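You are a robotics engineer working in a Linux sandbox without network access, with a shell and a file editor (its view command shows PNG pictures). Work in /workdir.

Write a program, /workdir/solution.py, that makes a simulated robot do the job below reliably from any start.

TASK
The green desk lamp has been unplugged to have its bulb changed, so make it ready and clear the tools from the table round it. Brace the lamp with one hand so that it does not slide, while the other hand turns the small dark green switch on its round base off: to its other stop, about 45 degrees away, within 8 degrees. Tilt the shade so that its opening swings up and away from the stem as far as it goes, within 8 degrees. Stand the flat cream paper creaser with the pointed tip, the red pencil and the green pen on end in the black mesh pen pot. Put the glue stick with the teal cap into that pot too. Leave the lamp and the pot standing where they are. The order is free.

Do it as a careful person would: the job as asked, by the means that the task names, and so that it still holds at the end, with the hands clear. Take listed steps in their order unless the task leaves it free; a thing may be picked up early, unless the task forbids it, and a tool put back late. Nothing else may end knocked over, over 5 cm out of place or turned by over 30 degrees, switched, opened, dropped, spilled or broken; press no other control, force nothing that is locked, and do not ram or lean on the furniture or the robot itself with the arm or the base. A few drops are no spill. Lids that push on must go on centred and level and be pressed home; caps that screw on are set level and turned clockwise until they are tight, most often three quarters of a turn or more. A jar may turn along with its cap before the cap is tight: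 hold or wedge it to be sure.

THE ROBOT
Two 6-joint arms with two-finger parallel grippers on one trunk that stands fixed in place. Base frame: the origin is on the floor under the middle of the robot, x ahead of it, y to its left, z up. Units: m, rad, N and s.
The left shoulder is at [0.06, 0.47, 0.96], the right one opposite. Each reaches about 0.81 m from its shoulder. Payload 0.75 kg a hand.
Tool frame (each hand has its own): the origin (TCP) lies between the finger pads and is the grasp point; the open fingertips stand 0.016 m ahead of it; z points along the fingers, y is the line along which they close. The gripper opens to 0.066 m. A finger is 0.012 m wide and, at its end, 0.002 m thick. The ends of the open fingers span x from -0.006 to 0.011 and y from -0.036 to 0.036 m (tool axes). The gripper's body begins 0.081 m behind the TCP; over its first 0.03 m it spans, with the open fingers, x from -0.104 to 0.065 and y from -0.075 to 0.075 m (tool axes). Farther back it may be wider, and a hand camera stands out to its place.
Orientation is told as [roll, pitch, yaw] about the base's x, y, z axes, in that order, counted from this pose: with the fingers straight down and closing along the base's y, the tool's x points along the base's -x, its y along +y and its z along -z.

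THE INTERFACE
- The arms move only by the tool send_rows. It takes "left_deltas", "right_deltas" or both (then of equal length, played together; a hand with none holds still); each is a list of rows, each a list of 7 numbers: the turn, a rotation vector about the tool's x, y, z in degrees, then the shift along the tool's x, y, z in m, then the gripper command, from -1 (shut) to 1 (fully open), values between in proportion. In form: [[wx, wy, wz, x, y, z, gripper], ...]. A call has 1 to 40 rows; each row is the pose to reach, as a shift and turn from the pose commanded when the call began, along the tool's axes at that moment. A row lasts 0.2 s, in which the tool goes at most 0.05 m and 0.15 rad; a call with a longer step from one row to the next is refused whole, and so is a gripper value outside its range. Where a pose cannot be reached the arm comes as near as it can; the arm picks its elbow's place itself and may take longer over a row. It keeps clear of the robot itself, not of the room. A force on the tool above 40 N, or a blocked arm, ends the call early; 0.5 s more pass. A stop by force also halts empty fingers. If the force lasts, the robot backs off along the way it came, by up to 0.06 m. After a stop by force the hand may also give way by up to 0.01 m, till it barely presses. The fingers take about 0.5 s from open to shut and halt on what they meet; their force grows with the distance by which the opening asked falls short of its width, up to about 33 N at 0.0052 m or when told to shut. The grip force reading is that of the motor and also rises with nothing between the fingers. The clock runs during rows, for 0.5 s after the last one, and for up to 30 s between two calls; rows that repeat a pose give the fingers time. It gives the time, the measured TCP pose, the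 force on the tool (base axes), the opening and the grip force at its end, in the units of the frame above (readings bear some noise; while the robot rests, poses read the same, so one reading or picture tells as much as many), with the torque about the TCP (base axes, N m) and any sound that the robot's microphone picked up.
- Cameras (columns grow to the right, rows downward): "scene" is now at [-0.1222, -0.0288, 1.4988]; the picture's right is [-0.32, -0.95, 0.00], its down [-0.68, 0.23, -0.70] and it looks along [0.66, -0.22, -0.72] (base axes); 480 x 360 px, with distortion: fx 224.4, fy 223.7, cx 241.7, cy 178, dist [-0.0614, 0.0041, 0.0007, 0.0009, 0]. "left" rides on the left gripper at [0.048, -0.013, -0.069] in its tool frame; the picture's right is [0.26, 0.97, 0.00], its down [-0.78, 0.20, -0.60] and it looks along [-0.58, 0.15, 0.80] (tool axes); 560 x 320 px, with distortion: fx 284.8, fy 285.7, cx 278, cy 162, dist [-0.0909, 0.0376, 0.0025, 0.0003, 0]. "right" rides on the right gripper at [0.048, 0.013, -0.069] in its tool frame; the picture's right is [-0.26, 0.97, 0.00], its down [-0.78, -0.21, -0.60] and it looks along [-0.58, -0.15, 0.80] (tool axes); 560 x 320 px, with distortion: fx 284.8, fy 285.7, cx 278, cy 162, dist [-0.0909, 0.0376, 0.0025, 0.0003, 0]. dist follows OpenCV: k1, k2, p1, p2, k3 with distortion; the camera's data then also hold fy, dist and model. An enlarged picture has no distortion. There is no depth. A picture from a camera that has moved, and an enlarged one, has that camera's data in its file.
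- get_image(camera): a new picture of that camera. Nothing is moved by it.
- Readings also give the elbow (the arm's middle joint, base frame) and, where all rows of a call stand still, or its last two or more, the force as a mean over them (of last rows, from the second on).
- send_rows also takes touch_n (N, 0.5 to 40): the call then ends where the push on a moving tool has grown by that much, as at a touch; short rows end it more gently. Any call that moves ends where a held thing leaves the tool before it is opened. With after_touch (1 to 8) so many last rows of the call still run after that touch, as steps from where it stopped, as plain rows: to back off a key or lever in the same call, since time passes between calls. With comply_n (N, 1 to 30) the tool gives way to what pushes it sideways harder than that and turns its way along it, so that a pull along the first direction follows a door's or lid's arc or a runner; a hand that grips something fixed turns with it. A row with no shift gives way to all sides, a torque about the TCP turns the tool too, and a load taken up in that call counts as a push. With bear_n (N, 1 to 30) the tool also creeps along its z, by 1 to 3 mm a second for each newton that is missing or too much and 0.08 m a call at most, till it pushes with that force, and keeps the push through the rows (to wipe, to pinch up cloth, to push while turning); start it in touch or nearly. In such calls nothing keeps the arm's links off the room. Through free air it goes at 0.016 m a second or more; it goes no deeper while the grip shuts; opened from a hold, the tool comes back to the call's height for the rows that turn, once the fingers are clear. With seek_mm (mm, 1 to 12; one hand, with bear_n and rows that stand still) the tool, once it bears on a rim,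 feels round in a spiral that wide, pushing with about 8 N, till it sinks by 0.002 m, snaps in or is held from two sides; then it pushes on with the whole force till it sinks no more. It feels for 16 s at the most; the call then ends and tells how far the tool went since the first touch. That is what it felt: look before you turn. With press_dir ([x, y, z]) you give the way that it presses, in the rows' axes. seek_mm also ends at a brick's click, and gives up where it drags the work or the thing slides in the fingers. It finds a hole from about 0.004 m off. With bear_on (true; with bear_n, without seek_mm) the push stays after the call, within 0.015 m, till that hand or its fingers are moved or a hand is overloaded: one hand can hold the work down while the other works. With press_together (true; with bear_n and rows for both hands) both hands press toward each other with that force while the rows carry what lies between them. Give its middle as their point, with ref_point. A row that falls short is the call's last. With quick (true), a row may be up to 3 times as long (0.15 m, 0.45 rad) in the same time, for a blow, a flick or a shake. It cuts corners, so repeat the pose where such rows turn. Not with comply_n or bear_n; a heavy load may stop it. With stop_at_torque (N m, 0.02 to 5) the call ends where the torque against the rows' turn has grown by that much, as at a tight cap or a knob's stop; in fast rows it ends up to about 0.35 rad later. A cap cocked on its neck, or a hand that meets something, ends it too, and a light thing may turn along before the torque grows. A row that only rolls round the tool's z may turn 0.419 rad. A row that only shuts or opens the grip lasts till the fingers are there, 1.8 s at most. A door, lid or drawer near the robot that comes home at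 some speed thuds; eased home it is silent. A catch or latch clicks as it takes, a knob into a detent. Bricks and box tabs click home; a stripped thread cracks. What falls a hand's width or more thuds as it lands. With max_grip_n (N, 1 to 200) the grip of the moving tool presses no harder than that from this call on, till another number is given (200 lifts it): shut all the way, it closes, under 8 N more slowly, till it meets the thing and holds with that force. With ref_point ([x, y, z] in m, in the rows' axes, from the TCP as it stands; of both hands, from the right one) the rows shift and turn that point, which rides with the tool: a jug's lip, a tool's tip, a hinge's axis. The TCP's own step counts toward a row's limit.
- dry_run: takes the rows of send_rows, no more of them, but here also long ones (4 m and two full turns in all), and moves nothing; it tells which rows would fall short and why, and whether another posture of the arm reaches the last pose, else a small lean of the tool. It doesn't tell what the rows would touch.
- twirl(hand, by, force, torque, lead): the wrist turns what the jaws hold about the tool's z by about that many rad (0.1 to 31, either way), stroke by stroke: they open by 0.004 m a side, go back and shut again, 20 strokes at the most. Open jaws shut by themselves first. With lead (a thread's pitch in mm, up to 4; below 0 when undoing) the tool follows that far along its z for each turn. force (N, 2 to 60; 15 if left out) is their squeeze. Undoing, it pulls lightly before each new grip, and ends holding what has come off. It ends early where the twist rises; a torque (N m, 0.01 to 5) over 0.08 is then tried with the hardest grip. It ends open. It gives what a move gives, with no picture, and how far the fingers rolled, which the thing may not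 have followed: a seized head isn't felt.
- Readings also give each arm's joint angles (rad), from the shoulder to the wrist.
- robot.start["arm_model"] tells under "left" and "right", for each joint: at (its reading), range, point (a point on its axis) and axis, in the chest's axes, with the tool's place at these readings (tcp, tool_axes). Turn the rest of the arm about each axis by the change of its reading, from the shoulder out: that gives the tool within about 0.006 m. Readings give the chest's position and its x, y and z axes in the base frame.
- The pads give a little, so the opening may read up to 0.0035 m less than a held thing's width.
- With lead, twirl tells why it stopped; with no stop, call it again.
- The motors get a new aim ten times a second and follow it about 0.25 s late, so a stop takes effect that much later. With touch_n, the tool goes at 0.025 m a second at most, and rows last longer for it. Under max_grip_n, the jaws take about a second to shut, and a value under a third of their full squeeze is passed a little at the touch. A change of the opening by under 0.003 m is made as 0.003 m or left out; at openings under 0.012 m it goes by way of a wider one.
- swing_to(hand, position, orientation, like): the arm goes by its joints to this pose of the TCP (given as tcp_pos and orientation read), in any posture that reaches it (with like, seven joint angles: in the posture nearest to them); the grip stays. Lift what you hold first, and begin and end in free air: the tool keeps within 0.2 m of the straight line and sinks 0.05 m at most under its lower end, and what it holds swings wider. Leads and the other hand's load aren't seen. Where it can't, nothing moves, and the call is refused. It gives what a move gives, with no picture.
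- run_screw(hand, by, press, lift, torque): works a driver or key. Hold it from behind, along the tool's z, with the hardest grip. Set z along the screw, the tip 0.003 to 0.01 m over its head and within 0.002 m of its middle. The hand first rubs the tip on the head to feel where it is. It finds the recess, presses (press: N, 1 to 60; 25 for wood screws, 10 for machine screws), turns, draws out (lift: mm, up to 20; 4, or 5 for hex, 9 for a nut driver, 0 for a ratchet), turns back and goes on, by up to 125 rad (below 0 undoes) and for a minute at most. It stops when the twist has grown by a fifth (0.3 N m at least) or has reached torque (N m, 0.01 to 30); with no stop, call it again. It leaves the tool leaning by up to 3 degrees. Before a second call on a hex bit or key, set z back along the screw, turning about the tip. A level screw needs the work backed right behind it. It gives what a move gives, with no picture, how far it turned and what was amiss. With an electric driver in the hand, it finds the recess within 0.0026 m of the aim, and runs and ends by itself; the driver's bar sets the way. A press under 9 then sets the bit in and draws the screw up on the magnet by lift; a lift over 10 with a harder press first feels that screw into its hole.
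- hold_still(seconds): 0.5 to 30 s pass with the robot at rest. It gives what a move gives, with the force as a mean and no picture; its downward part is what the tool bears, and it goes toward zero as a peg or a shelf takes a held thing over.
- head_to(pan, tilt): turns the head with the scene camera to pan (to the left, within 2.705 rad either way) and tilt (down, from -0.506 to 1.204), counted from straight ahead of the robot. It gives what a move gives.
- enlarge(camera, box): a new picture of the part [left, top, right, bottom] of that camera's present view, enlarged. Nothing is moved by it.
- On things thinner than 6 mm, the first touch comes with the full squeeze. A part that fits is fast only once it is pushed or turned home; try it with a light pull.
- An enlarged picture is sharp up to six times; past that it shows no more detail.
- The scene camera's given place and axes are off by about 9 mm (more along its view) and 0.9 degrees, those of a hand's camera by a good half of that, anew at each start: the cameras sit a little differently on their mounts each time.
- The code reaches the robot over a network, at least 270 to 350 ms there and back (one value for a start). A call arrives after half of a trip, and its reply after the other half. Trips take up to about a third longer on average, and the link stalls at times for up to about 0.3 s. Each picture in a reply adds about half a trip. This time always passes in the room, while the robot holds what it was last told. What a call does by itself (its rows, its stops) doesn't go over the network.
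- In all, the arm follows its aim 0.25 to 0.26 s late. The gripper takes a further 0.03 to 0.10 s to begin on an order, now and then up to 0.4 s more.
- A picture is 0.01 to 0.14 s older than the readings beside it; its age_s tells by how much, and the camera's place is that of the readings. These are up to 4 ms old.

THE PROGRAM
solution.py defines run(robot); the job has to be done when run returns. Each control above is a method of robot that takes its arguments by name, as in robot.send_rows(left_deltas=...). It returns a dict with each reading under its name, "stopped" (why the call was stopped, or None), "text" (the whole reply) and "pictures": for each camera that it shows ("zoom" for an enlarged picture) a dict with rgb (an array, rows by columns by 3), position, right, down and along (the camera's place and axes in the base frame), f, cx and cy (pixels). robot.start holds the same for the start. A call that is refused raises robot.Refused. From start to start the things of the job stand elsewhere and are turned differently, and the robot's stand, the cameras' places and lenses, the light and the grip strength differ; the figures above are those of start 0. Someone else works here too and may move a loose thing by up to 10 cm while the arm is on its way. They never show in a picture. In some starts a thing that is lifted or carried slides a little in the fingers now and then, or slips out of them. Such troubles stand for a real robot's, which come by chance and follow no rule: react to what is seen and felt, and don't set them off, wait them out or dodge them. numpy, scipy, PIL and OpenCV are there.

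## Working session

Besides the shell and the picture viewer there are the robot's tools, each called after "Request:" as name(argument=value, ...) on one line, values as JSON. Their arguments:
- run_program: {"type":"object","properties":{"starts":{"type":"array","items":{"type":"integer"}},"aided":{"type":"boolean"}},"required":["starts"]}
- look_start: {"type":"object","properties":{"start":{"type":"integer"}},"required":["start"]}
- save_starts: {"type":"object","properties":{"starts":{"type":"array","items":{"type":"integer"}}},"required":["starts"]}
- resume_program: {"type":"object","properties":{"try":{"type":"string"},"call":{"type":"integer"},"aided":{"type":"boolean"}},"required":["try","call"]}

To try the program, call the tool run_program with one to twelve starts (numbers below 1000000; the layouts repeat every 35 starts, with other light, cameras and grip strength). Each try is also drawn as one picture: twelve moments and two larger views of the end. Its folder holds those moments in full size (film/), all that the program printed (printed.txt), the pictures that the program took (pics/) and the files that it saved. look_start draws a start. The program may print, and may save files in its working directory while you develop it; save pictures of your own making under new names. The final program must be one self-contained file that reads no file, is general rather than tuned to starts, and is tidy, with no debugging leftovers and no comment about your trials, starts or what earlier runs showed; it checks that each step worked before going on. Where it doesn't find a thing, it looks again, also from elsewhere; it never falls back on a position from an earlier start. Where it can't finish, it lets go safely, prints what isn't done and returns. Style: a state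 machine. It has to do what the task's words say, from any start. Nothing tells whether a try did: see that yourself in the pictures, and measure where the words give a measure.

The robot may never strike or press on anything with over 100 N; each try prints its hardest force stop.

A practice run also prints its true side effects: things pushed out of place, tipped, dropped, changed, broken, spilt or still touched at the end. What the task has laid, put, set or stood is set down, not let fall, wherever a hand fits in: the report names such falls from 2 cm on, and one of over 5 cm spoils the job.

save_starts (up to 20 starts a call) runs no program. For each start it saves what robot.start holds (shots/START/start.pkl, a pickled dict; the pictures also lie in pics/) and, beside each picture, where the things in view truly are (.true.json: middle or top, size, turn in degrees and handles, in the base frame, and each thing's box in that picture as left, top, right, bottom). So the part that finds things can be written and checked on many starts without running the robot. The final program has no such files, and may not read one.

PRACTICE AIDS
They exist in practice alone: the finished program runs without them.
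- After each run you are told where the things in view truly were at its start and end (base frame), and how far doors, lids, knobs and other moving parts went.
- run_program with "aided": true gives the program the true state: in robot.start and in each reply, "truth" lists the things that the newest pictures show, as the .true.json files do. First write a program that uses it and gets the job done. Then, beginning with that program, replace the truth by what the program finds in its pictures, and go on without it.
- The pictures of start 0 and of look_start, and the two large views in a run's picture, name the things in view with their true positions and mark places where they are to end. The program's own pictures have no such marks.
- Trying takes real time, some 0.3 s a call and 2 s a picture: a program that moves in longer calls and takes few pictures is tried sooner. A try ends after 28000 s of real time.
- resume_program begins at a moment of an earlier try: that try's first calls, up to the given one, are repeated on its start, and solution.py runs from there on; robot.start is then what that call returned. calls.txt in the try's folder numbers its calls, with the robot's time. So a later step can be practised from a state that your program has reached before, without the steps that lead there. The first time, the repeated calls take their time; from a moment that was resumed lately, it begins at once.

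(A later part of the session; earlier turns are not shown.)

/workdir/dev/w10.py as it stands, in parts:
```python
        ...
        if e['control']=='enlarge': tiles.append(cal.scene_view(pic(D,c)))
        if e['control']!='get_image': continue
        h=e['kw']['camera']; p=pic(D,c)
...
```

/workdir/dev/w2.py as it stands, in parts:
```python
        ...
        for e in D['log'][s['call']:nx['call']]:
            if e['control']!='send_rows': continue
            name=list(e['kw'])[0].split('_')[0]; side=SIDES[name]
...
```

View /tmp/p407.png

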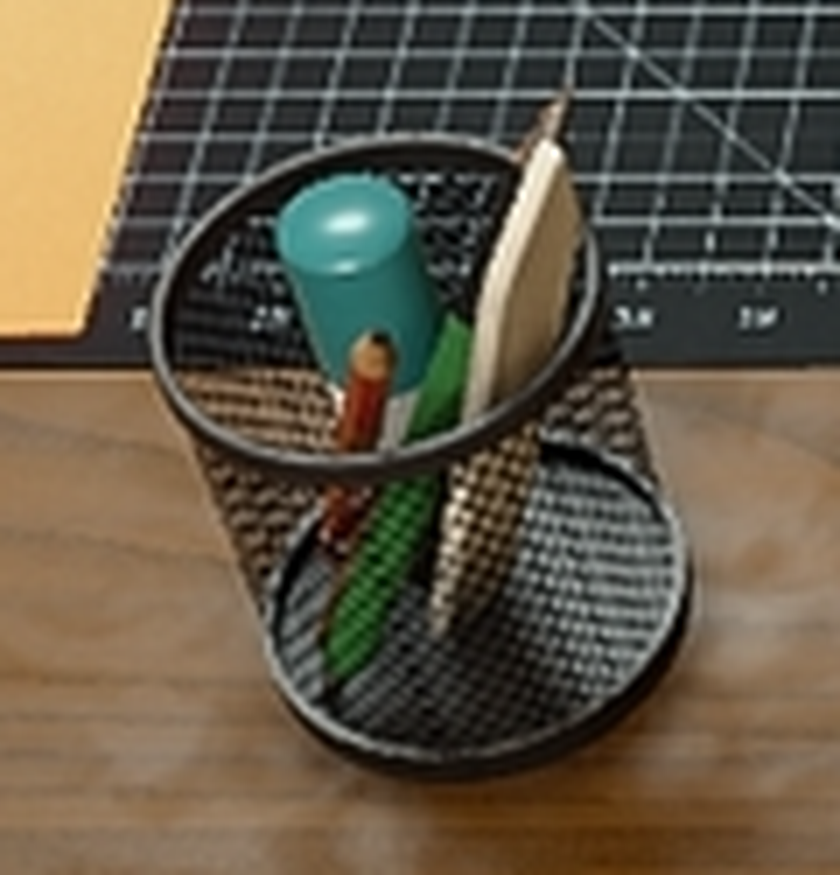

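```bash
cd /workdir; cat src/70_job.py
```

```text
# ---------------------------------------------------------------- the job

class Job:
    """The state machine. Each state is a method that returns the next state, or None at the end."""

    ATTEMPTS = 7
    CLOSE_ENOUGH = {"switch": np.radians(6), "shade": np.radians(4)}

    def __init__(self, robot):
        self.rig = Rig(robot)
        self.desk = Desk(self.rig)
        self.lamp, self.pot, self.arms = self.desk.lamp, self.desk.pot, self.desk.arms
        self.tools = {tool.name: tool for tool in self.desk.tools}
        # The glue stick goes first: it stands near the lamp and is easily knocked over.
        self.attempts = dict.fromkeys(["glue stick", "switch", "shade", "pen", "paper creaser", "pencil"], 0)
        self.task, self.plan, self.grasp = None, None, None
        self.failed, self.setbacks, self.inspected = None, 0, False

    def run(self):
        state = self.calibrate
        while state:
            try:
                state = state()
            except Trouble as trouble:
                print(f"Setback in {state.__name__}: {trouble}.")
                self.failed, self.setbacks = state, self.setbacks + 1
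                state = self.recover if self.setbacks < 6 else self.give_up if self.setbacks == 6 else self.report

    @property
    def tool(self):
        return self.tools.get(self.task)

    def done(self, task):
        if task in self.tools:
            return self.tools[task].place == "pot" and not self.pot.lost
        return self.lamp.angles[task] < self.CLOSE_ENOUGH[task]

    # Moves and looks that several states use

    def go(self, arm, q):
        """Move through free air."""
        arm.follow(self.desk.space(arm).route(arm.joints(), q), 0.25)

    def carry(self, q):
        arm, grip = self.grasp.arm, self.grasp.grip
        space = self.desk.space(arm, None, self.tool, grip)
        arm.follow(space.route(arm.joints(), q, partial(self.desk.drop_risk, arm, grip)), 0.18)

    def withdraw(self, arm):
        """Let go, and take the hand away from what it worked on and out of the scene camera's view."""
        if arm.holds():
            arm.set_opening(arm.opening() + GOING)
        arm.back_off()
        if travel(arm.joints(), HOME) > 0.05:
            self.go(arm, HOME)
        if not arm.anchored:
            arm.anchor()

    def look(self, arm, target, distance, direction):
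        self.go(arm, self.desk.plan_look(arm, np.array(target), distance, direction).q[0])
        if arm.opening() < MAX_OPENING - 0.01:
            arm.set_opening(MAX_OPENING)
        if not self.rig.calibration.matches[arm.side]:
            self.rig.calibration.fit_fingertips(arm.side, self.rig.picture(arm.name))
        return self.rig.hand_look(arm)

    def look_round(self, find):
        """Look with the hands' cameras from one place after another, till find(views) succeeds."""
        places, distance = ((0.4, 0.35, 0.2), (0.4, 0.08, 0.0), (0.62, 0.15, 0.3)), 0.36 if self.lamp.found else 0.58
        for arm in self.arms:
            found = any(find([self.look(arm, (x, y * arm.side, TABLE), distance, (ahead, -0.4 * arm.side, -1))])
                        for x, y, ahead in places)
            self.withdraw(arm)
            if found:
                return True
        return False

    def pot_close_up(self):
        return self.rig.close_up([ring(self.pot.centre, 0.14), ring(self.pot.centre + 0.2 * UP, 0.08)])

    def part_close_up(self, part):
        if part == "switch":
            return self.rig.close_up(ring(self.lamp.frame()[0] + 0.02 * UP, 0.11))
        return self.rig.close_up(ring(self.lamp.part_frame("shade")[0] - 0.05 * UP, 0.15))

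    def locate(self, tool, table_views, pot_views=()):
        """Decide from the pictures whether a tool is on the table or in the pot. Tells whether it was seen."""
        outside = tool.sight_on_table(table_views)
        plain = min(outside.clarity, outside.seen) > 0.5 and length((outside.centre - self.pot.centre)[:2]) > Pot.RADIUS
        # Glare can wash a tool's colour out, so a faint trace will do where it lay before.
        if not plain and tool.place == "table" and evidence(table_views, tool.outline, tool.centre, tool.axes)[0] > 0.2:
            return True
        inside = None if plain and tool.place == "table" else tool.sight_in_pot(pot_views or table_views, self.pot)
        if plain and (inside is None or outside.clarity > inside.clarity + 0.2):
            tool.put("table", outside.centre, outside.axes)
        elif pot_views and inside.clarity > (0.2 if tool.place == "pot" else 0.3):
            tool.put("pot", inside.centre, inside.axes)
        else:
            tool.place = None
        return tool.place is not None

    def fresh_table(self):
        self.desk.table = TableMap(self.rig.tiles([0.17, 0.72], [-0.5, 0.0, 0.5]))
        return self.desk.table

    def find_lamp(self, views):
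        views = views + [self.part_close_up("shade") if self.lamp.found
                         else self.rig.calibration.scene_view(self.rig.overview)]
        if not self.lamp.find(views) and not self.look_round(lambda more: self.lamp.find(more + views)):
            raise Trouble("the lamp is not to be seen")

    def track_lamp(self, table):
        """Tells whether the base and the shade are both seen about where they were."""
        shade = self.part_close_up("shade")
        return self.lamp.track([table, shade]) and self.lamp.measure("shade", [shade])

    def survey(self, hand_views=(), pot_view=None):
        """Find the lamp, the pot and the tools again, those in the pot only if there is a view into it."""
        table, stood = self.fresh_table(), self.pot.centre
        if not (self.desk.clutter and self.track_lamp(table)):
            self.find_lamp([table, *hand_views])
            self.lamp.measure("shade", [self.part_close_up("shade")])
        self.pot.lost = not (self.pot.find([table]) or self.pot.find([table], True) or self.look_round(self.pot.find))
        if self.pot.lost:
            raise Trouble("the pot is not to be seen")
        pot_views = [self.pot_close_up(), pot_view] if pot_view else []
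        for tool in self.desk.tools:
            if tool.place == "pot" and not pot_view:
                tool.centre = tool.centre + self.pot.centre - stood
            elif not self.locate(tool, [table] + pot_views[1:] * (tool.place != "table"), pot_views) and hand_views:
                self.locate(tool, hand_views)

    def survey_with_pot(self):
        arm = min(self.arms, key=lambda arm: length(shoulder(arm.side) - self.pot.centre))
        self.withdraw(self.desk.other(arm))
        view = self.look(arm, self.pot.centre + 0.08 * UP, 0.27, (0, -0.35 * arm.side, -1))
        self.withdraw(arm)
        self.survey(pot_view=view)

    def sight_lamp(self, arm, low):
        """Look at the lamp from close by, at its base if low. Gives by how much it seems shifted to that hand."""
        before = self.lamp.place.copy()
        hand, scene = self.rig.hand_look(arm), self.part_close_up("switch")
        if not self.lamp.track([scene]) or length((self.lamp.place - before)[:2]) > 0.012:
            raise Trouble("the lamp has been moved")
        if low:
            self.lamp.track([scene, hand])
        return self.lamp.offset(hand, 0.002 if low else 0.005)

    def sight_grip(self, more_points=np.zeros((0, 3))):
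        """See how the tool lies in the fingers now. Gives the scene camera's view."""
        arm, tool = self.grasp.arm, self.tool
        if not arm.holds():
            raise Trouble(f"the {tool.name} is no longer in the fingers")
        hand = self.rig.hand_look(arm).unmasked()
        tcp, axes = arm.pose()
        scene = self.rig.close_up(np.r_[ring(tcp + axes @ self.grasp.grip[0], 0.13), more_points])
        found = tool.sight_in_grip(scene, hand, tcp, axes, self.grasp.grip)
        if length(tool.balls(found.centre, found.axes) - tool.balls(*self.held_pose())).max() > 0.006:
            self.grasp.grip = relative(tcp, axes, found.centre, found.axes)
        return scene

    def held_pose(self):
        tcp, axes = self.grasp.arm.pose()
        return tcp + axes @ self.grasp.grip[0], axes @ self.grasp.grip[1]

    def sight_grip_and_pot(self):
        scene = self.sight_grip(ring(self.pot.centre, 0.14))
        if not self.pot.find([scene]) and not self.pot.hidden(scene):
            raise Trouble("the pot is not to be seen")

    def lower(self, tcp):
        """Lower the held tool along the planned way. Gives where its foot is then seen, from the pot's middle."""
        arm = self.grasp.arm
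        arm.way_out = [self.plan.tcps[0] - tcp]
        arm.line(tcp, self.plan.axes, 0.06, free=False)
        self.sight_grip_and_pot()
        self.tool.put("hand", *self.held_pose())
        return self.tool.end(-1) - self.pot.centre

    # States: getting ready and choosing

    def calibrate(self):
        """Map the table and match each hand's pictures with it: one from afar, then two from near the lamp."""
        calibration, looks = self.rig.calibration, []
        for arm in self.arms:
            arm.follow([arm.joints(), HOME], free=False)
            arm.anchor()
        self.rig.map_table()
        for near in (False, True):
            self.find_lamp([self.fresh_table()])
            x, y, _ = self.lamp.frame()[0]
            for arm in self.arms:
                side = arm.side
                aims = [((x, y + 0.07 * side), (-0.1, -0.8 * side)), ((x - 0.07, y + 0.05 * side), (0.7, -0.2 * side))]
                for target, slant in aims if near else [((0.36, 0.32 * side), (0.15, 0))]:
                    view = self.look(arm, (*target, TABLE), 0.3, (*slant, -1))
                    looks.append((view, side, arm.read_joints(), calibration.play[side]))
                self.withdraw(arm)
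        if not all(calibration.matches.values()):
            raise Trouble("a hand's pictures don't match the table")
        views = [View(view.picture, *calibration.hand_pose(side, q, play=play), view.clear)
                 for view, side, q, play in looks]
        self.survey(views)
        self.desk.note_surroundings(views)
        return self.choose

    def review(self):
        for arm in self.arms:
            self.withdraw(arm)
        self.survey()
        return self.choose

    def choose(self):
        """Take the next task in order; one that keeps failing lets the others go first."""
        left = [task for task, count in self.attempts.items() if count < self.ATTEMPTS and not self.done(task)]
        if not left:
            return self.report
        self.task, self.setbacks = min(left, key=lambda task: self.attempts[task] // 3), 0
        self.attempts[self.task] += 1
        if self.tool is None:
            return self.brace
        return self.reach if self.tool.place else self.search

    def search(self):
        tool = self.tool
        self.survey_with_pot()
        if not tool.place and not self.look_round(partial(self.locate, tool)):
            self.attempts[self.task] += 2
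            raise Trouble(f"the {tool.name} is not to be seen")
        return self.reach if tool.place == "table" else self.choose

    # States: the lamp

    def brace(self):
        self.plan = self.desk.plan_braced_push(self.task)
        brace, planned = self.plan.brace, self.lamp.frame()[0]
        arm = brace.arm
        arm.set_opening(0.045)
        self.go(arm, brace.q[0])
        shift = self.sight_lamp(arm, low=True) + self.lamp.frame()[0] - planned
        arm.way_out = [-HOVER * brace.axes[:, 2]]
        arm.line(brace.tcps[-1] + shift, brace.axes, settle=True)
        arm.set_opening(0.0)
        if not 0.005 < arm.opening() < 0.018:
            raise Trouble("the fingers missed the stem")
        return self.push

    def push(self):
        push, arm = self.plan.push, self.plan.push.arm
        arm.set_opening(0.0)
        self.go(arm, push.q[0])
        shift = self.sight_lamp(arm, low=self.task == "switch")
        tcps = self.desk.push_path(self.task, push.axes[None], push.offsets[None], push.overlaps[None], 5)[0][0] + shift
        q = solve_line(arm.side, tcps, push.axes)[0]
        arm.way_out = [-HOVER * push.axes[:, 2]]
        arm.line(tcps[1], push.axes, settle=True)
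        arm.way_out.insert(0, 2.5 * PUSHES[self.task][1] * unit(tcps[2] - tcps[-1]))
        arm.press_along(np.r_[q[3:], q[-1:]])
        arm.back_off()
        return self.check_part

    def check_part(self):
        """Measure the part's angle; unless it is seen at its stop, look at it again along its hinge."""
        arm, part = self.plan.push.arm, self.task
        hand = self.rig.hand_look(arm)
        self.withdraw(arm)
        if not (self.lamp.measure(part, [hand, self.part_close_up(part)]) and self.done(part)):
            self.withdraw(self.desk.other(arm))
            pivot, hinge = self.lamp.part_frame(part)[0], self.lamp.hinge(part)
            hand = self.look(arm, pivot, 0.22, np.sign(hinge @ (pivot - shoulder(arm.side))) * hinge - 0.7 * UP)
            self.withdraw(arm)
            self.lamp.measure(part, [hand, self.part_close_up(part)])
        return self.review

    # States: the tools

    def reach(self):
        tool = self.tool
        self.grasp = self.desk.plan_grasp(tool)
        if self.desk.cramped(self.grasp) and not self.inspected:
            return self.inspect
        arm, self.inspected = self.grasp.arm, False
        arm.set_opening(self.grasp.opening)
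        self.go(arm, self.grasp.q[0])
        hand, scene = self.rig.hand_look(arm), self.rig.close_up(ring(tool.centre, 0.13))
        found = tool.sight_nearby([hand, hand, scene])
        if found.clarity < 0.45:
            tool.place = None
            # Together the two views tell whether it stands or lies.
            if tool.stands:
                self.locate(tool, [hand, scene])
            raise Trouble(f"the {tool.name} is not where it was")
        as_planned = length(found.centre - tool.centre) < 0.015
        tool.put("table", found.centre, found.axes)
        if as_planned:
            return self.take
        self.withdraw(arm)
        return self.choose

    def inspect(self):
        """Look round the tool's two halves from four sides: the cord may have shifted, and glare passes for a thing."""
        arm, self.inspected = self.grasp.arm, True
        halves = [at_height((self.tool.centre + end) / 2, TABLE + 0.06) for end in self.tool.ends()]
        views = [self.look(arm, half, 0.32, slant - UP) for half, slant in zip(2 * halves, ring(0, 0.6, 4))]
        self.withdraw(arm)
        self.fresh_table()
        self.desk.note_clutter(views)
        return self.reach

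    def take(self):
        tool, arm = self.tool, self.grasp.arm
        tcp, axes = hand_for(self.grasp.grip, tool.centre, tool.axes)
        arm.way_out = [-HOVER * axes[:, 2]]
        arm.line(tcp - 0.008 * axes[:, 2] + 0.002 * UP, axes, settle=True)
        arm.line(tcp - 0.002 * UP * (tool.thickness < 0.012), axes, 0.03, free=False)
        if arm.force()[2] > 10:
            arm.line(arm.pose()[0], free=False)
        arm.set_opening(0.0)
        if not tool.thickness - 0.005 < arm.opening() < tool.width + 0.004 or not arm.holds():
            raise Trouble(f"the fingers missed the {tool.name}")
        tool.place, arm.way_out = "hand", self.desk.plan_lift(arm, tool, self.grasp.grip)
        arm.back_off()
        self.sight_grip()
        return self.put_down if self.grasp.takers else self.aim

    def aim(self):
        """Bring the tool over the pot, and keep correcting till both are seen where the plan has them."""
        tool, arm, near = self.tool, self.grasp.arm, None
        for _ in range(5):
            self.plan = best_of(self.desk.gentlest_insert(arm, tool, self.grasp.grip, finely=True, near=near),
                                f"there is no way into the pot with the {tool.name}")
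            pot, grip, near = self.pot.centre, self.grasp.grip, self.plan.q[0]
            self.carry(near)
            self.sight_grip_and_pot()
            slid = length(tool.balls(*grip) - tool.balls(*self.grasp.grip)).max()
            if length(self.pot.centre - pot) < 0.008 and slid < 0.008:
                foot = self.plan.axes.T @ (self.plan.feet - self.plan.tcps[3])
                moved = self.grasp.grip[0] + self.grasp.grip[1] @ grip[1].T @ (foot - grip[0]) - foot
                self.plan.tcps = self.plan.tcps + self.pot.centre - pot - self.plan.axes @ moved
                self.plan.feet = self.plan.feet + self.pot.centre - pot
                return self.enter
        raise Trouble(f"the {tool.name} doesn't stay over the pot")

    def enter(self):
        """Go only just past the rim at first: a foot that has caught on something would lever the pot over."""
        plan = self.plan
        self.grasp.arm.line(plan.tcps[0] - 0.01 * plan.upward, plan.axes, settle=True)
        meant = plan.feet + plan.tcps[1] - plan.tcps[3] - self.pot.centre
        if length((self.lower(plan.tcps[1]) - meant) / [0.01, 0.01, 0.006]) > 1:
            raise Trouble(f"the {self.tool.name} did not pass the pot's mouth freely")
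        return self.insert

    def insert(self):
        foot = self.lower(self.plan.tcps[3])
        if length(foot[:2]) > Pot.RADIUS - 0.002 or TABLE + foot[2] > self.plan.feet[2] + 0.018:
            raise Trouble(f"the {self.tool.name} did not go down into the pot")
        return self.release

    def release(self):
        tool, arm, plan = self.tool, self.grasp.arm, self.plan
        tool.place = "pot"
        arm.way_out = [plan.tcps[5] - plan.tcps[4], 0.04 * UP]
        arm.set_opening(tool.width + GOING)
        arm.back_off()
        return self.check_pot

    def check_pot(self):
        self.survey_with_pot()
        return self.choose

    def put_down(self):
        tool, arm, takers = self.tool, self.grasp.arm, self.grasp.takers
        self.grasp.takers = ()
        plan = best_of(self.desk.plan_put_down(arm, tool, self.grasp.grip, takers),
                       f"there is no room to lay the {tool.name} down")
        self.carry(plan.q[-1])
        self.sight_grip()
        tcp, axes = hand_for(self.grasp.grip, plan.centre, plan.tool_axes)
        arm.line(tcp + 0.015 * UP, axes, settle=True)
        arm.way_out = [0.06 * UP]
        arm.line(tcp, axes, 0.03, free=False)
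        tool.put("table", plan.centre, plan.tool_axes)
        arm.way_out = [-HOVER * axes[:, 2]]
        arm.set_opening(tool.width + GOING)
        return self.review

    # States: setbacks and the end

    def recover(self):
        """Set down what is held, come clear of everything and look afresh."""
        self.rig.call("hold_still", seconds=1.0)
        if self.tool and self.tool.place == "hand":
            if self.grasp.arm.holds():
                self.grasp.arm.back_off()
                lay_down = self.grasp.takers or self.failed == self.put_down or self.setbacks > 2
                return self.put_down if lay_down else self.aim
            self.tool.place = None
        return self.review if self.desk.clutter else self.calibrate

    def give_up(self):
        for arm in self.arms:
            if self.tool and self.tool.place == "hand" and arm is self.grasp.arm:
                tcp, axes = arm.pose()
                lowest = (tcp + self.tool.balls(*self.grasp.grip)[:, :3] @ axes.T)[:, 2].min()
                arm.line(tcp - (lowest - TABLE - self.tool.thickness / 2) * UP, speed=0.04, free=False)
                self.tool.place, arm.way_out = None, [0.08 * UP]
            self.withdraw(arm)
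        return self.report

    def report(self):
        undone = [f"the {task} is not {'in the pot' if task in self.tools else 'at its stop'}"
                  for task in self.attempts if not self.done(task)]
        print("Not done: " + "; ".join(undone) + "." if undone else "The job is done.")


def run(robot):
    Job(robot).run()
```

```bash
cd /workdir; cat src/30_things.py
```

```text
# ---------------------------------------------------------------- outlines

def outline_rows(points, colour, depth, tangent=0.0, outward=0.0, radius=0.0):
    """Places where a colour should end: beside a tangent by a radius, or in an outward direction.

    Sizes are given in mm; depth is how far the colour reaches inward from there.
    """
    rows = np.zeros((len(points), 12))
    rows[:, :3], rows[:, 3:6], rows[:, 6:9] = np.array(points) / 1000, tangent, outward
    rows[:, 9], rows[:, 10], rows[:, 11] = np.divide(radius, 1000), np.divide(depth, 1000), colour
    return rows


def flanks(start, end, radii, colour, count):
    """Both sides of a cone."""
    share = (np.arange(count) + 0.5) / count
    points = start + share[:, None] * np.subtract(end, start)
    radius = np.interp(share, [0, 1], np.broadcast_to(radii, 2))
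    return np.concatenate([outline_rows(points, colour, radius, way * np.subtract(end, start), radius=radius)
                           for way in (1, -1)])


def circle(height, radius, colour, depth, count, way=1):
    """A circle round the z axis with the colour inside it (way 1) or outside it (way -1)."""
    spokes = ring(0, 1, count)
    return outline_rows(radius * spokes + height * UP, colour, depth, outward=way * spokes)


def band(start, end, radius, colour, count):
    """A coloured stretch of a rod that lies along x."""
    ends = outline_rows([(start, 0, 0), (end, 0, 0)], colour, 8, outward=[(-1, 0, 0), (1, 0, 0)])
    return np.r_[flanks((start, 0, 0), (end, 0, 0), radius, colour, count), ends]


def contrast(view, outline, origins, axes, reach):
    """For each pose and each row of the outline, how much the colour drops there; NaN if unseen."""
    points, tangent, outward = (outline[:, k:k + 3] @ np.swapaxes(axes, -1, -2) for k in (0, 3, 6))
    points = points + origins[:, None]
    rays = unit(points - view.position)
    across = unit(np.cross(tangent, rays) + outward - rays * (outward * rays).sum(-1, keepdims=True) + 1e-9)
    radius, depth, colour = outline[:, 9:10], outline[:, 10:11], outline[:, 11]
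    return (view.colour_at(points + across * (radius - np.minimum(reach, depth)), colour)
            - view.colour_at(points + across * (radius + reach), colour))


def likeness(views, outline, origins, axes, reach):
    """How well an outline at each of these poses fits the pictures, summed over them."""
    axes = np.broadcast_to(axes, (len(origins), 3, 3))
    batches = [(origins[k:k + 2000], axes[k:k + 2000]) for k in range(0, len(origins), 2000)]
    return sum(np.concatenate([np.nansum(contrast(view, outline, *batch, reach), 1) for batch in batches])
               for view in views) / len(outline)


def evidence(views, outline, origin, axes, reach=0.0025):
    """The mean contrast over what is seen of an outline, and how many whole outlines that amounts to."""
    drops = np.array([contrast(view, outline, origin[None], axes[None], reach) for view in views])
    seen = np.isfinite(drops).sum()
    return np.nansum(drops) / max(seen, 1), seen / len(outline)


def climb(score, guess, spread, reaches=(0.004, 0.003, 0.002, 0.002, 0.0015, 0.0015, 0.0012, 0.0012)):
    """The parameters near a guess at which score(parameters, reach) is highest."""
    rng = np.random.default_rng(0)
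    guess, shape = np.array(guess, float), np.diag(np.square(spread))
    for reach in reaches:
        trials = rng.multivariate_normal(guess, shape, 60 * len(guess))
        trials[0] = guess
        best = trials[np.argsort(-score(trials, reach))[:6 * len(guess)]]
        step = best.mean(0) - guess
        guess, shape = guess + step, 0.1 * shape + np.atleast_2d(np.cov(best.T)) + 0.5 * np.outer(step, step)
    return guess


def best_apart(trials, scores, spacing, count):
    """The best few trials that differ from each other by more than the spacing."""
    trials, chosen = trials[np.argsort(-scores)[:500]], []
    while len(trials) and len(chosen) < count:
        chosen.append(trials[0])
        trials = trials[np.any(np.abs(trials - trials[0]) > spacing, 1)]
    return chosen


def search(score, trials, spread, count=4):
    """The best parameters: the most promising trials are each refined."""
    starts = best_apart(trials, score(trials, 0.004), 3 * np.array(spread), count)
    peaks = np.array([climb(score, start, spread) for start in starts])
    return peaks[score(peaks, 0.002).argmax()]


def sight(views, outline, poses, trials, spread, cost=lambda trials: 0, count=4):
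    """The pose of a family that fits the pictures best, with the evidence for it."""
    def score(values, reach):
        return likeness(views, outline, *poses(values), reach) - cost(values)

    if len(trials) > 3000:
        trials = trials[np.argsort(cost(trials) - likeness(views, outline[::3], *poses(trials), 0.004))[:3000]]
    return sighting(views, outline, poses, search(score, trials, spread, count))


def sighting(views, outline, poses, values):
    centre, axes = (part[0] for part in poses(values[None]))
    clarity, seen = evidence(views, outline, centre, axes)
    return SimpleNamespace(values=values, centre=centre, axes=axes, clarity=clarity, seen=seen)


def scatter(spreads, count):
    """Trials strewn round zero, with zero itself first."""
    return np.random.default_rng(0).normal(size=(count, len(spreads))) * spreads * (np.arange(count) > 0)[:, None]


def spots(view, colour, z, step=4):
    """Where the patches of a colour in a picture would be, if they were at this height."""
    rows, columns = np.nonzero(blur(np.nan_to_num(view.colours[colour]), 1.5)[::step, ::step] > 0.35)
    return view.on_level(step * np.c_[columns, rows], z) if len(rows) else np.zeros((0, 3))


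def on_table(xy, height=0.0):
    return np.c_[xy[:, :2], np.full(len(xy), TABLE + height)]


# ---------------------------------------------------------------- the things

class Lamp:
    """The desk lamp. Its own x points the way the shade swings; angles count from the stops to reach."""

    STEM = np.array([(0, 0, 55), (-3.5, 0.3, 133), (-13.4, 1.7, 203), (-22.9, 5, 263), (-25.1, 4.2, 303),
                     (-17.1, 2.7, 348)])
    SHADE = np.array([(0, 19.8), (40.2, 23.8), (58.5, 40.8), (72.2, 44), (113.2, 53.9)])
    LEVER = np.array([(0, 2.8), (39, 3.7)])
    # For each moving part: its pivot, its axis, and its own axes (z along the part) when at the stop.
    HINGES = {"shade": (np.array([0, 0, 0.375]), np.array([0, 1.0, 0]),
                        about_y(-0.611) @ about_z(0.497) @ about_y(np.pi - 0.602)),
              "switch": (np.array([0.013, -0.0663, 0.024]), heading(-2.182), about_z(-0.611) @ about_y(1.083))}
    BASE = np.r_[circle(1, 85.5, LAMP_GREEN, 20, 40), circle(13.5, 85.5, LAMP_GREEN, 20, 40)]
    STALK = np.concatenate([flanks(a, b, 6, LAMP_GREEN, 4) for a, b in zip(STEM, STEM[1:])])
    OUTLINES = {"shade": np.concatenate([circle(t, r, LAMP_GREEN, 15, n) for (t, r), n in zip(SHADE[::2], (12, 24, 48))]
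                                        + [flanks(t * UP, u * UP, (r, s), LAMP_GREEN, 6)
                                           for (t, r), (u, s) in (SHADE[:2], SHADE[3:])]),
                "switch": np.r_[flanks(2 * UP, 36 * UP, (2.6, 3.5), DARK_GREEN, 10),
                                outline_rows([39 * UP], DARK_GREEN, 6, outward=UP)]}

    def __init__(self):
        self.place, self.found = np.zeros(5), False
        self.angles = {"shade": np.radians(36), "switch": np.radians(45)}

    def frame(self, place=None):
        """A place holds x, y, yaw and a tilt about x and y: the stiff cord may prop up one side of the base."""
        place = self.place if place is None else place
        tilt = place[..., 3:5] @ np.eye(3)[:2]
        origin = place[..., :3] * [1, 1, 0] + np.multiply.outer(TABLE + 0.0855 * length(tilt), UP)
        return origin, turn(tilt) @ about_z(place[..., 2])

    def part_frame(self, part, angle=None, place=None):
        origin, axes = self.frame(place)
        pivot, axis, at_stop = self.HINGES[part]
        angle = self.angles[part] if angle is None else angle
        return origin + axes @ pivot, axes @ turn(np.multiply.outer(angle, axis)) @ at_stop

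    def hinge(self, part):
        return self.frame()[1] @ self.HINGES[part][1]

    def part_cones(self, part, angle=None):
        origin, axes = self.part_frame(part, angle)
        profile = (self.SHADE if part == "shade" else self.LEVER) / 1000
        return [(origin + t * axes[:, 2], origin + u * axes[:, 2], r, s)
                for (t, r), (u, s) in zip(profile, profile[1:])]

    def base_cones(self):
        origin, axes = self.frame()
        layers = (0, 0.0135, 0.0855, 0.0855), (0.0135, 0.025, 0.0855, 0.062), (0.025, 0.058, 0.027, 0.012)
        return [(origin + low * axes[:, 2], origin + high * axes[:, 2], r, s) for low, high, r, s in layers]

    def stem_cones(self):
        origin, axes = self.frame()
        points = origin + self.STEM @ axes.T / 1000
        return [(a, b, 0.006, 0.006) for a, b in zip(points, points[1:])]

    def cones(self):
        return self.base_cones() + self.stem_cones() + self.part_cones("shade") + self.part_cones("switch")

    def score(self, views, trials, reach):
        """Trials hold a place and the angle of the shade."""
        place = trials[:, :5]
        return (likeness(views, self.BASE, *self.frame(place), reach)
                + likeness(views, self.STALK, *self.frame(place), reach)
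                + likeness(views, self.OUTLINES["shade"], *self.part_frame("shade", trials[:, 5], place), 1.5 * reach)
                + likeness(views, self.OUTLINES["switch"], *self.part_frame("switch", None, place), reach)
                - 2 * length(place[:, 3:]))

    def find(self, views):
        """Look for its base wherever the first view shows its colour. Tells whether it was found."""
        centres = spots(views[0], LAMP_GREEN, TABLE + 0.02, 6)
        if len(centres) == 0:
            return False
        centre = search(lambda xy, reach: likeness(views[:1], self.BASE, on_table(xy), np.eye(3), 2 * reach),
                        centres[:, :2], [0.004] * 2, 1)
        if evidence(views[:1], self.BASE, at_height(centre, TABLE), np.eye(3), 0.008)[0] < 0.4:
            return False
        tilts = np.r_[np.zeros((1, 2)), ring(0, 0.022, 6)[:, :2], ring(0, 0.05, 12)[:, :2]]
        angles = np.radians([0, 12, 24, 36]) if self.found else [self.angles["shade"]]
        yaw, tilt, angle = combinations(np.arange(-np.pi, np.pi, 0.05), np.arange(len(tilts)), angles)
        trials = np.c_[np.tile(centre, (len(yaw), 1)), yaw, tilts[tilt], angle]
        best = search(partial(self.score, views), trials, [0.003, 0.003, 0.07, 0.015, 0.015, 0.04], 6)
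        self.place, self.found = best[:5], True
        return True

    def track(self, views):
        """Refine where the lamp stands. Tells whether the first view shows it still about there."""
        start, spread = np.r_[self.place, self.angles["shade"]], np.array([0.003, 0.003, 0.03, 0.005, 0.005, 0.05])

        def score(trials, reach):
            return self.score(views, trials, reach) - 0.01 * length((trials - start) / spread) ** 2

        self.place = climb(score, start, spread)[:5]
        clarity, seen = evidence(views[:1], self.BASE, *self.frame())
        return clarity > 0.3 or seen < 0.2

    def offset(self, view, spread):
        """By how much the lamp seems shifted to a hand's camera."""
        parts = [(np.r_[self.BASE, self.STALK], *self.frame())]
        parts += [(self.OUTLINES[part], *self.part_frame(part)) for part in self.angles]

        def score(shifts, reach):
            return (sum(likeness([view], outline, origin + shifts, axes, reach * spread / 0.003)
                        for outline, origin, axes in parts)
                    - 0.003 * (length(shifts) / spread) ** 2)

        return climb(score, np.zeros(3), [spread] * 3)

    def measure(self, part, views):
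        """Measure a part's angle, allowing for a small error in its pivot. Tells whether the pictures show it."""
        spread = {"shade": 0.005, "switch": 0.0025}[part]

        def poses(trials):
            pivot, axes = self.part_frame(part, trials[:, 0])
            return pivot + trials[:, 1:], axes

        trials = np.array(combinations(np.radians(np.arange(-9.0, 60, 3)), *[np.array([-spread, 0, spread])] * 3)).T
        best = sight(views, self.OUTLINES[part], poses, trials, [0.04] + [spread / 2] * 3,
                     lambda trials: 0.005 * (length(trials[:, 1:]) / spread) ** 2 + ramp(trials[:, 0], -0.14, -0.7))
        if best.clarity * best.seen < 0.3 or best.values[0] < -0.13:
            return False
        self.angles[part] = best.values[0]
        return True


class Pot:
    RADIUS, MOUTH, HEIGHT, FLOOR = 0.04, 0.0365, 0.098, 0.004
    OUTLINE = np.r_[circle(2, 39, GREY, 8, 36), circle(96, 40, GREY, 1.5, 24), circle(96, 36.5, GREY, 1.5, 24, -1),
                    flanks(0 * UP, 96 * UP, 39, GREY, 8)]

    def __init__(self):
        self.centre, self.found, self.lost = np.zeros(3), False, False

    def cones(self):
        return [(self.centre, self.centre + self.HEIGHT * UP, self.RADIUS, self.RADIUS)]

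    def hidden(self, view):
        return evidence([view], self.OUTLINE, self.centre, np.eye(3))[1] < 0.6

    def wall_distance(self, points):
        offset = points - self.centre
        return np.hypot(length(offset[..., :2]) - self.RADIUS + 0.002,
                        np.maximum(offset[..., 2] - self.HEIGHT + 0.002, 0)) - 0.002

    @staticmethod
    def roundness(views, xy):
        """How well edges follow the foot and the rim of a pot at each of these places."""
        batches = [on_table(xy[k:k + 2000])[:, None] for k in range(0, len(xy), 2000)]
        loops = [ring(z * UP, 0.0385, 36) for z in (0.002, 0.096)]
        return sum(np.concatenate([np.nansum(view.edges_along(centres + loop), 1) for centres in batches])
                   for view in views for loop in loops) / 72

    def find(self, views, anywhere=False):
        """Look for the pot near where it was, or else all over the table. Tells whether it was found."""
        nearby = self.found and not anywhere
        around, extent = (self.centre[:2], [0.13, 0.13]) if nearby else (np.array([0.48, 0.0]), [0.3, 0.5])
        trials = around + np.array(combinations(*[np.arange(-half, half, 0.004) for half in extent])).T
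        best = sight(views, self.OUTLINE, lambda xy: (on_table(xy), about_z(0 * xy[:, 0])), trials, [0.002] * 2,
                     lambda xy: 0.15 * nearby * ramp(length(xy - around), 0.005, 0.03) - self.roundness(views, xy))
        stayed = nearby and length(best.centre - self.centre) < 0.02
        needed = 0.45 if stayed else 0.62
        if best.seen < 0.5 or best.clarity + self.roundness(views, best.values[None])[0] / best.seen < needed:
            return False
        if best.seen > 0.7 or not stayed:
            self.centre = best.centre
        self.found = True
        return True


class Tool:
    """A thing for the pot: a rod along its own x, with its width along y.

    Its place is "table", "hand", "pot", or None while that is not known.
    """

    def __init__(self, name, size, holds, colour, colour_at, outline, stands=False):
        """Sizes in mm. It can be gripped at the holds along it; its main colour is centred on colour_at."""
        self.name, self.outline, self.stands = name, outline, stands
        self.colour, self.colour_at = colour, colour_at / 1000
        (self.length, self.width, self.thickness), self.holds = np.array(size) / 1000, np.array(holds) / 1000
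        self.place, self.centre, self.axes = None, np.zeros(3), about_y(-np.pi / 2) if stands else np.eye(3)
        # A view of the table in which the tool's own place is hidden, so that all its likenesses are other things.
        self.background = None

    def put(self, place, centre, axes):
        self.place, self.centre, self.axes = place, centre, axes

    def ends(self):
        return self.centre + np.outer([-0.5, 0.5], self.length * self.axes[:, 0])

    def end(self, way):
        """Its upper end (way 1) or its lower one (way -1)."""
        return max(self.ends(), key=lambda end: way * end[2])

    def upright(self):
        return self.axes[2, 0] > 0.7

    def cones(self):
        return [(*self.ends(), self.width / 2, self.width / 2)]

    def balls(self, centre, axes):
        radius = max(self.thickness / 2, 0.0035)
        reaches = np.array([self.length, self.width]) / 2 - radius
        rows = [np.linspace(-reach, reach, int(1.8 + 2 * reach / (0.008 + radius))) for reach in reaches]
        places = np.array(combinations(*rows)).T
        return np.c_[centre + places @ axes[:, :2].T, np.full(len(places), radius)]

    def resting(self, trials, upright):
        """Poses on the table for rows of x, y and yaw."""
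        if upright:
            return on_table(trials, self.length / 2), about_z(trials[:, 2]) @ about_y(-np.pi / 2)
        return on_table(trials, self.thickness / 2), about_z(trials[:, 2])

    def sight_on_table(self, views):
        """The likeliest pose on the table, wherever the views show its colour and the background doesn't.

        From one side a thing that stands looks like one that lies along the line of sight,
        so the posture that it last had counts for more.
        """
        found, background = [SimpleNamespace(clarity=0, seen=0, weight=0)], self.background
        for upright in (False, True)[:1 + self.stands]:
            height = self.length / 2 + self.colour_at if upright else self.thickness / 2
            marks = np.concatenate([spots(view, self.colour, TABLE + height) for view in views])
            marks = marks[np.all((marks[:, :2] > TableMap.LOW) & (marks[:, :2] < TableMap.HIGH), 1)]
            if background and len(marks):
                marks = marks[~(background.colour_at(marks[:, None], self.colour)[:, 0] > 0.25)]
            if len(marks):
                yaws = [0.0] if upright else np.arange(0, 2 * np.pi, 0.09)
                index, yaw = combinations(np.arange(0, len(marks), 1 + len(marks) // 1500), yaws)
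                trials = np.c_[(marks[index] - (not upright) * self.colour_at * heading(yaw))[:, :2], yaw]
                best = sight(views, self.outline, partial(self.resting, upright=upright), trials,
                             [0.003, 0.003, 0.04], count=6)
                if background:
                    best.clarity -= max(0, np.prod(evidence([background], self.outline, best.centre, best.axes)))
                best.clarity *= 1.15 if upright else 1
                best.weight = 1.2 if upright == self.upright() else 1
                found.append(best)
        return max(found, key=lambda one: one.clarity * one.seen * one.weight)

    def sight_nearby(self, views):
        """The likeliest pose on the table close to the present one."""
        upright, spreads = self.upright(), np.array([0.006, 0.006, 0.05])
        start = np.r_[self.centre[:2], bearing(self.axes[:, 1]) - np.pi / 2]
        return sight(views, self.outline, lambda steps: self.resting(start + steps * [1, 1, not upright], upright),
                     scatter(spreads, 1500), spreads / 3, lambda steps: 0.005 * length(steps / spreads) ** 2)

    def sight_in_grip(self, scene, hand, tcp, axes, grip):
        """The likeliest pose in the fingers, where it may have slid or swivelled from its last pose in the grip.

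        A pose scores by the length of edge that it explains. Trials hold three shifts and two turns
        in the grip, and by how much the whole hand seems shifted to the scene camera.
        """
        spreads = np.array([0.01, 0.002, 0.004, 0.2, 0.02, 0.003, 0.003, 0.003])
        frame = np.array([grip[1][:, 0], [0, 1, 0], np.cross(grip[1][:, 0], [0, 1, 0])])
        lengthwise = np.abs(self.outline[:, 6]) < 0.5

        def poses(steps):
            swivel = turn(steps[:, 3:5] @ frame[1:])
            centres = PADS + np.einsum("nij,nj->ni", swivel, grip[0] - PADS + steps[:, :3] @ frame)
            return tcp + centres @ axes.T, axes @ swivel @ grip[1]

        def explained(view, centres, tool_axes, reach, usual_distance, least):
            rays = centres[:, None] + self.outline[:, :3] @ np.swapaxes(tool_axes, 1, 2) - view.position
            slant = np.where(lengthwise, length(np.cross(unit(rays), tool_axes[:, None, :, 0])), 1)
            weight = slant * usual_distance / np.maximum(length(rays), 0.05)
            drops = contrast(view, self.outline, centres, tool_axes, reach)
            return np.nansum((drops - least) * weight, 1) / len(self.outline)

        def score(steps, reach):
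            centres, tool_axes = poses(steps)
            cost = np.log1p((steps[:, :4] / spreads[:4] * [3, 1, 1, 3]) ** 2).sum(1)
            cost += length(steps[:, 4:] / spreads[4:]) ** 2 / 2
            return (explained(scene, centres + steps[:, 5:], tool_axes, reach, length(tcp - scene.position), 0.05)
                    + explained(hand, centres, tool_axes, 0.6 * reach, 0.07, 0.3) - 0.015 * cost)

        trials = np.r_[scatter(spreads / 3, 1000), scatter(spreads * [1.5, 0.5, 1, 1.5, 0.5, 0.5, 0.5, 0.5], 5000)]
        fine = np.array([0.002, 0.001, 0.0015, 0.03, 0.01, 0.002, 0.002, 0.002])
        still, moved = climb(score, 0 * fine, fine / [2, 1, 1, 3, 1, 1, 1, 1]), search(score, trials, fine)
        gain = np.diff(score(np.array([still, moved]), 0.002))[0]
        return sighting([scene, hand], self.outline, poses, moved if gain > (0.07 if self.stands else 0.045) else still)

    def sight_in_pot(self, views, pot):
        """The likeliest pose in the pot, either end up: by where its foot is and where it passes the rim's level."""
        room, rng = Pot.RADIUS - 0.002 - self.thickness / 2, np.random.default_rng(0)

        def poses(trials, way):
            along = unit(np.c_[trials[:, 2:4] - trials[:, :2], np.full(len(trials), Pot.HEIGHT - Pot.FLOOR)])
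            across = unit(np.cross(along, heading(trials[:, 4])))
            foot = pot.centre + np.c_[trials[:, :2], np.full(len(trials), Pot.FLOOR)]
            return foot + along * self.length / 2, np.stack([way * along, across, way * np.cross(along, across)], -1)

        def cost(trials):
            return 20 * np.maximum(length(trials[:, :4].reshape(-1, 2, 2)) - room, 0).sum(1)

        places = room * rng.uniform(size=(6000, 2, 1)) ** 0.3 * heading(rng.uniform(0, 2 * np.pi, (6000, 2)))[..., :2]
        trials = np.c_[places.reshape(-1, 4), rng.uniform(0, np.pi, len(places))]
        found = [sight(views, self.outline, partial(poses, way=way), trials, [0.004, 0.004, 0.002, 0.002, 0.4], cost, 3)
                 for way in (1, -1)]
        return max(found, key=lambda one: one.clarity * one.seen)


def the_tools():
    """The four things for the pot, with their outlines."""
    cap_spokes = ring(0, 1, 12)[:, [2, 0, 1]]
    glue = np.r_[flanks((-46, 0, 0), (6, 0, 0), 12, WHITE, 6), flanks((10, 0, 0), (46, 0, 0), 12.3, TEAL, 7),
                 outline_rows(12 * cap_spokes + (45, 0, 0), TEAL, 10, outward=cap_spokes)]
    pen = np.r_[band(-62, 20, 5, PEN_GREEN, 10), band(20, 55, 4.8, BLACK, 4)]
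    blade = np.array([(x, y * np.interp(x, [52, 85], [11, 1]), 0) for x in np.arange(-80, 81, 10) for y in (-1, 1)])
    creaser = np.r_[outline_rows(blade, WHITE, np.abs(blade[:, 1]), outward=np.sign(blade) * [0, 1, 0]),
                    outline_rows([(-85, y, 0) for y in (-6, -2, 2, 6)], WHITE, 10, outward=(-1, 0, 0))]
    pencil = np.r_[band(-63, 71, 3.7, RED, 14), band(-76, -64, 3.7, WHITE, 1)]
    return [Tool("glue stick", (97, 25, 25), (-41, -35, 35, 41), TEAL, 29, glue, stands=True),
            Tool("pen", (142, 10.4, 10), (-48, -38, 36, 46), PEN_GREEN, -21, pen),
            Tool("paper creaser", (170, 22, 5), (-60, -45, 42), WHITE, -15, creaser),
            Tool("pencil", (172, 7.6, 7.4), (-56, -42, 42, 58), RED, 4, pencil)]


def grown(cones, margin):
    return [(a - margin * unit(b - a), b + margin * unit(b - a), r + margin, s + margin) for a, b, r, s in cones]


def cone_corners(start, end, start_radius, end_radius):
    """Points whose hull is a cone."""
    along = unit(end - start)
    across = unit(np.cross(along, [0.3, 0.9, 0.01]))
    spokes = turn(np.outer(np.linspace(0, 2 * np.pi, 16, endpoint=False), along)) @ across
    return np.r_[start + start_radius * spokes, end + end_radius * spokes]


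class Clutter:
    """The room taken by the pale things on the table (cord, plug, bottles), carved out of several pictures.

    The first picture is the scene camera's. What an earlier clutter holds stays unless a hand's picture
    denies it, and only what is close to it is added.
    """

    CELL, HEIGHT, LOOP_HEIGHT, LOOP_REACH, SPECK = 0.005, 0.17, 0.11, 0.21, 15

    def __init__(self, views, known_cones, lamp, earlier):
        self.low = np.r_[TableMap.LOW, TABLE + self.CELL]
        axes = [np.arange(low, high, self.CELL)
                for low, high in zip(self.low, np.r_[TableMap.HIGH, TABLE + self.HEIGHT])]
        points = np.stack(np.meshgrid(*axes, indexing="ij"), -1)
        votes = np.array([self.vote(view, points.reshape(len(points), -1, 3), known_cones, 0.08 if k else 0.3)
                          for k, view in enumerate(views)])
        votes = votes.reshape(-1, *points.shape[:-1])
        possible, count = (votes >= 0).all(0), votes.sum(0)
        standing = np.logical_and.accumulate(possible & (count >= 2), 2)
        loop = (length((points - lamp)[..., :2]) < self.LOOP_REACH) & (points[..., 2] < TABLE + self.LOOP_HEIGHT)
        taken = standing | binary_propagation(standing & loop, np.ones((3, 3, 3)),
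                                              possible & loop & (count + votes[0] >= 3))
        if earlier:
            taken = (taken & (earlier.distances < 0.02)) | (earlier.taken & binary_dilation((votes[1:] >= 0).all(0)))
        pieces = label(taken, np.ones((3, 3, 3)))[0]
        self.taken = taken & (np.bincount(pieces.ravel()) > self.SPECK)[pieces]
        self.distances = distance_transform_edt(~self.taken) * self.CELL

    @staticmethod
    def vote(view, points, known_cones, least):
        """1 where a picture shows something pale, -1 where it shows something else, 0 where it can't tell."""
        bare = View(view.picture, view.position, view.axes, view.clear.copy())
        bare.hide([cone_corners(*cone) for cone in grown(known_cones, 0.002)])
        pale = (np.nan_to_num(np.maximum(view.colours[WHITE], view.colours[TEAL])) > least).astype(np.uint8)
        pale = cv2.morphologyEx(pale, cv2.MORPH_OPEN, np.ones((3, 3), np.uint8))
        unsure = cv2.dilate(pale | (1 - bare.clear), np.ones((7, 7), np.uint8))
        marks = cv2.dilate(pale, np.ones((3, 3), np.uint8)) + unsure
        marks, seen = bare.resample(points, marks)
        return (marks.astype(np.int8) - 1) * (seen & ((points - view.position) @ view.axes[:, 2] > 0.05))

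    def distance(self, points):
        index = (points - self.low) / self.CELL
        inside = np.clip(np.round(index), 0, np.array(self.distances.shape) - 1).astype(int)
        return np.hypot(self.distances[inside[..., 0], inside[..., 1], inside[..., 2]],
                        length(index - inside) * self.CELL)
```

```bash
cd /workdir; grep -n "hold_still" runs/046_start407/calls.txt; awk '{print $1,$2,$4}' runs/046_start407/calls.txt | sed -n 55,200p | tr '\n' ';' | sed 's/send_rows/s/g; s/get_image/g/g; s/enlarge/e/g'; echo; ls runs/046_start407/pics | grep png | tr '\n' ' '; ls dev
```

```text
89:89 249.3 s hold_still
109:109 307.6 s hold_still
127:127 363.2 s hold_still
55 162.6 e;56 172.6 s;57 172.9 g;58 173.9 e;59 177.1 s;60 178.9 s;61 180.8 s;62 183.4 s;63 183.7 g;64 184.7 e;65 190.0 s;66 190.3 g;67 191.3 e;68 194.7 s;69 197.6 s;70 200.2 s;71 204.7 s;72 206.5 s;73 206.8 g;74 212.5 s;75 212.8 e;76 213.3 e;77 214.0 e;78 215.8 e;79 221.4 s;80 229.7 s;81 230.0 g;82 230.7 e;83 235.5 s;84 237.3 s;85 239.3 s;86 245.7 s;87 246.1 g;88 247.1 e;89 249.3 hold_still;90 250.9 s;91 254.9 s;92 262.6 s;93 269.0 s;94 269.4 e;95 269.8 e;96 270.6 e;97 276.4 s;98 284.6 s;99 284.9 g;100 285.5 e;101 290.5 s;102 292.3 s;103 294.2 s;104 296.0 s;105 297.6 s;106 304.0 s;107 304.3 g;108 305.3 e;109 307.6 hold_still;110 309.4 s;111 313.6 s;112 321.8 s;113 328.2 s;114 328.6 e;115 329.0 e;116 329.7 e;117 335.6 s;118 343.8 s;119 344.1 g;120 344.8 e;121 349.8 s;122 351.6 s;123 353.2 s;124 359.7 s;125 360.0 g;126 361.0 e;127 363.2 hold_still;128 365.1 s;129 369.1 s;130 377.1 s;131 383.6 s;132 383.9 e;133 384.4 e;134 385.1 e;135 392.0 s;136 400.8 s;137 401.1 g;138 402.1 e;139 406.7 s;140 408.5 s;141 410.4 s;142 412.2 s;143 414.0 s;144 422.8 s;145 425.0 s;146 425.4 g;147 426.0 e;148 430.4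 s;149 434.4 s;150 437.7 s;151 440.7 s;152 443.7 s;153 445.5 s;154 447.8 s;155 451.6 s;156 451.9 g;157 461.1 s;158 463.4 s;159 463.7 e;160 466.1 s;161 470.3 s;162 479.0 s;163 479.3 e;164 479.8 e;165 480.5 e;166 488.1 s;167 494.8 s;168 495.1 g;169 495.9 e;170 499.3 s;171 501.7 s;172 503.5 s;173 506.6 s;174 509.6 s;175 509.9 g;176 510.9 e;177 521.1 s;178 521.5 g;179 522.1 e;180 525.7 s;181 528.5 s;182 528.8 g;183 529.5 e;184 535.1 s;185 535.5 g;186 536.1 e;187 539.7 s;188 542.5 s;189 545.4 s;190 552.5 s;191 554.3 s;192 554.6 g;193 560.4 s;194 560.7 e;195 561.2 e;196 562.0 e;197 564.2 e;198 576.1 s;199 581.6 s;200 581.9 g;
000_left.png 000_right.png 000_scene.png 008_scene.png 009_zoom.png 010_zoom.png 011_zoom.png 012_zoom.png 013_zoom.png 014_zoom.png 015_zoom.png 016_zoom.png 017_zoom.png 019_zoom.png 022_left.png 023_left.png 027_right.png 028_right.png 032_zoom.png 033_zoom.png 034_zoom.png 037_left.png 041_left.png 047_right.png 050_right.png 053_zoom.png 054_zoom.png 055_zoom.png 056_zoom.png 062_left.png 063_zoom.png 071_left.png 072_zoom.png 076_left.png 077_zoom.png 083_left.png 084_zoom.png 086_left.png 087_zoom.png 095_left.png 097_zoom.png 098_zoom.png 099_zoom.png 100_zoom.png 104_left.png 105_zoom.png 111_right.png 112_zoom.png 120_zoom.png 121_zoom.png 122_zoom.png 126_left.png 127_zoom.png 135_right.png 136_zoom.png 143_zoom.png 144_zoom.png 145_zoom.png 149_left.png 150_zoom.png 155_right.png 156_zoom.png 164_zoom.png 165_zoom.png 166_zoom.png 169_right.png 170_zoom.png 179_left.png 180_zoom.png 190_left.png 194_zoom.png 198_zoom.png 199_zoom.png 200_zoom.png 204_left.png 205_zoom.png 211_left.png 212_zoom.png 215_left.png 216_zoom.png 219_left.png 220_zoom.png 222_left.png 223_zoom.png 230_left.png 232_zoom.png 233_zoom.png 234_zoom.png 235_zoom.png 239_right.png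 240_zoom.png 245_right.png 246_zoom.png 248_right.png 249_zoom.png 257_zoom.png 258_zoom.png 259_zoom.png 262_left.png 263_zoom.png 270_left.png 271_zoom.png 274_left.png 275_zoom.png 279_left.png 280_zoom.png 282_left.png 283_zoom.png 289_left.png 291_zoom.png 292_zoom.png 293_zoom.png 295_zoom.png 298_left.png 299_zoom.png 305_left.png 306_zoom.png 310_left.png 311_zoom.png 314_left.png 315_zoom.png 317_left.png 318_zoom.png 324_left.png 326_zoom.png 327_zoom.png 328_zoom.png 329_zoom.png 333_left.png 334_zoom.png 341_right.png 342_zoom.png 352_right.png 354_zoom.png 358_zoom.png 359_zoom.png 360_zoom.png ba.py
c1.py
c2.py
c3.py
c4.pkl
c4.py
c5.py
c6.pkl
c6.py
c7.py
c8.pkl
c8.py
c9.py
common.py
d1.py
d2.py
e1.py
e2.py
e3.py
e4.py
e5.py
e6.py
e7.py
ed.py
ed1.py
f1.py
fake.py
final_023.py
final_026.py
final_031.py
final_035.py
final_040.py
final_045.py
force.py
g.py
g1.pkl
g1.py
g2.py
g3.py
i1.pkl
i1.py
i2.py
i2_0.pkl
i2_1.pkl
i3.pkl
i3.py
i4.py
i5.py
j1.py
j2.py
j3.py
j4.py
j5.py
k1.py
k2.py
k3.py
k4.py
k5.pkl
k5.py
k6.py
k7.py
k8.py
k9.py
l1.py
l2.py
lampmoves.py
lampviews.pkl
lay.py
lib0.py
m1.py
n.sh
o0.txt
o1.txt
off.py
p1.py
p2.py
p3.py
p4.py
p5.py
pot1.pkl
pot1.py
pot2.py
pot3.pkl
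pot3.py
pot4.pkl
pot4.py
pot5.py
pot6.py
q1.py
q2.py
q3.py
rec.py
recal.pkl
reg.py
reg2.py
rp.py
s1.py
s2.py
s3.py
s4.py
sab.py
setb.py
snap.py
stops.py
streak.py
sub.py
t1.py
t10.py
t11.py
t12.py
t2.py
t3.py
t4.py
t5.py
t6.py
t7.py
t8.py
t9.py
tr.py
u1.py
u2.py
u3.py
u4.py
u5.py
u6.py
u7.py
u8.py
w1.py
w10.py
w2.py
w3.py
w4.py
w5.py
w6.py
w7.py
w8.py
w9.py
wrap.py
```

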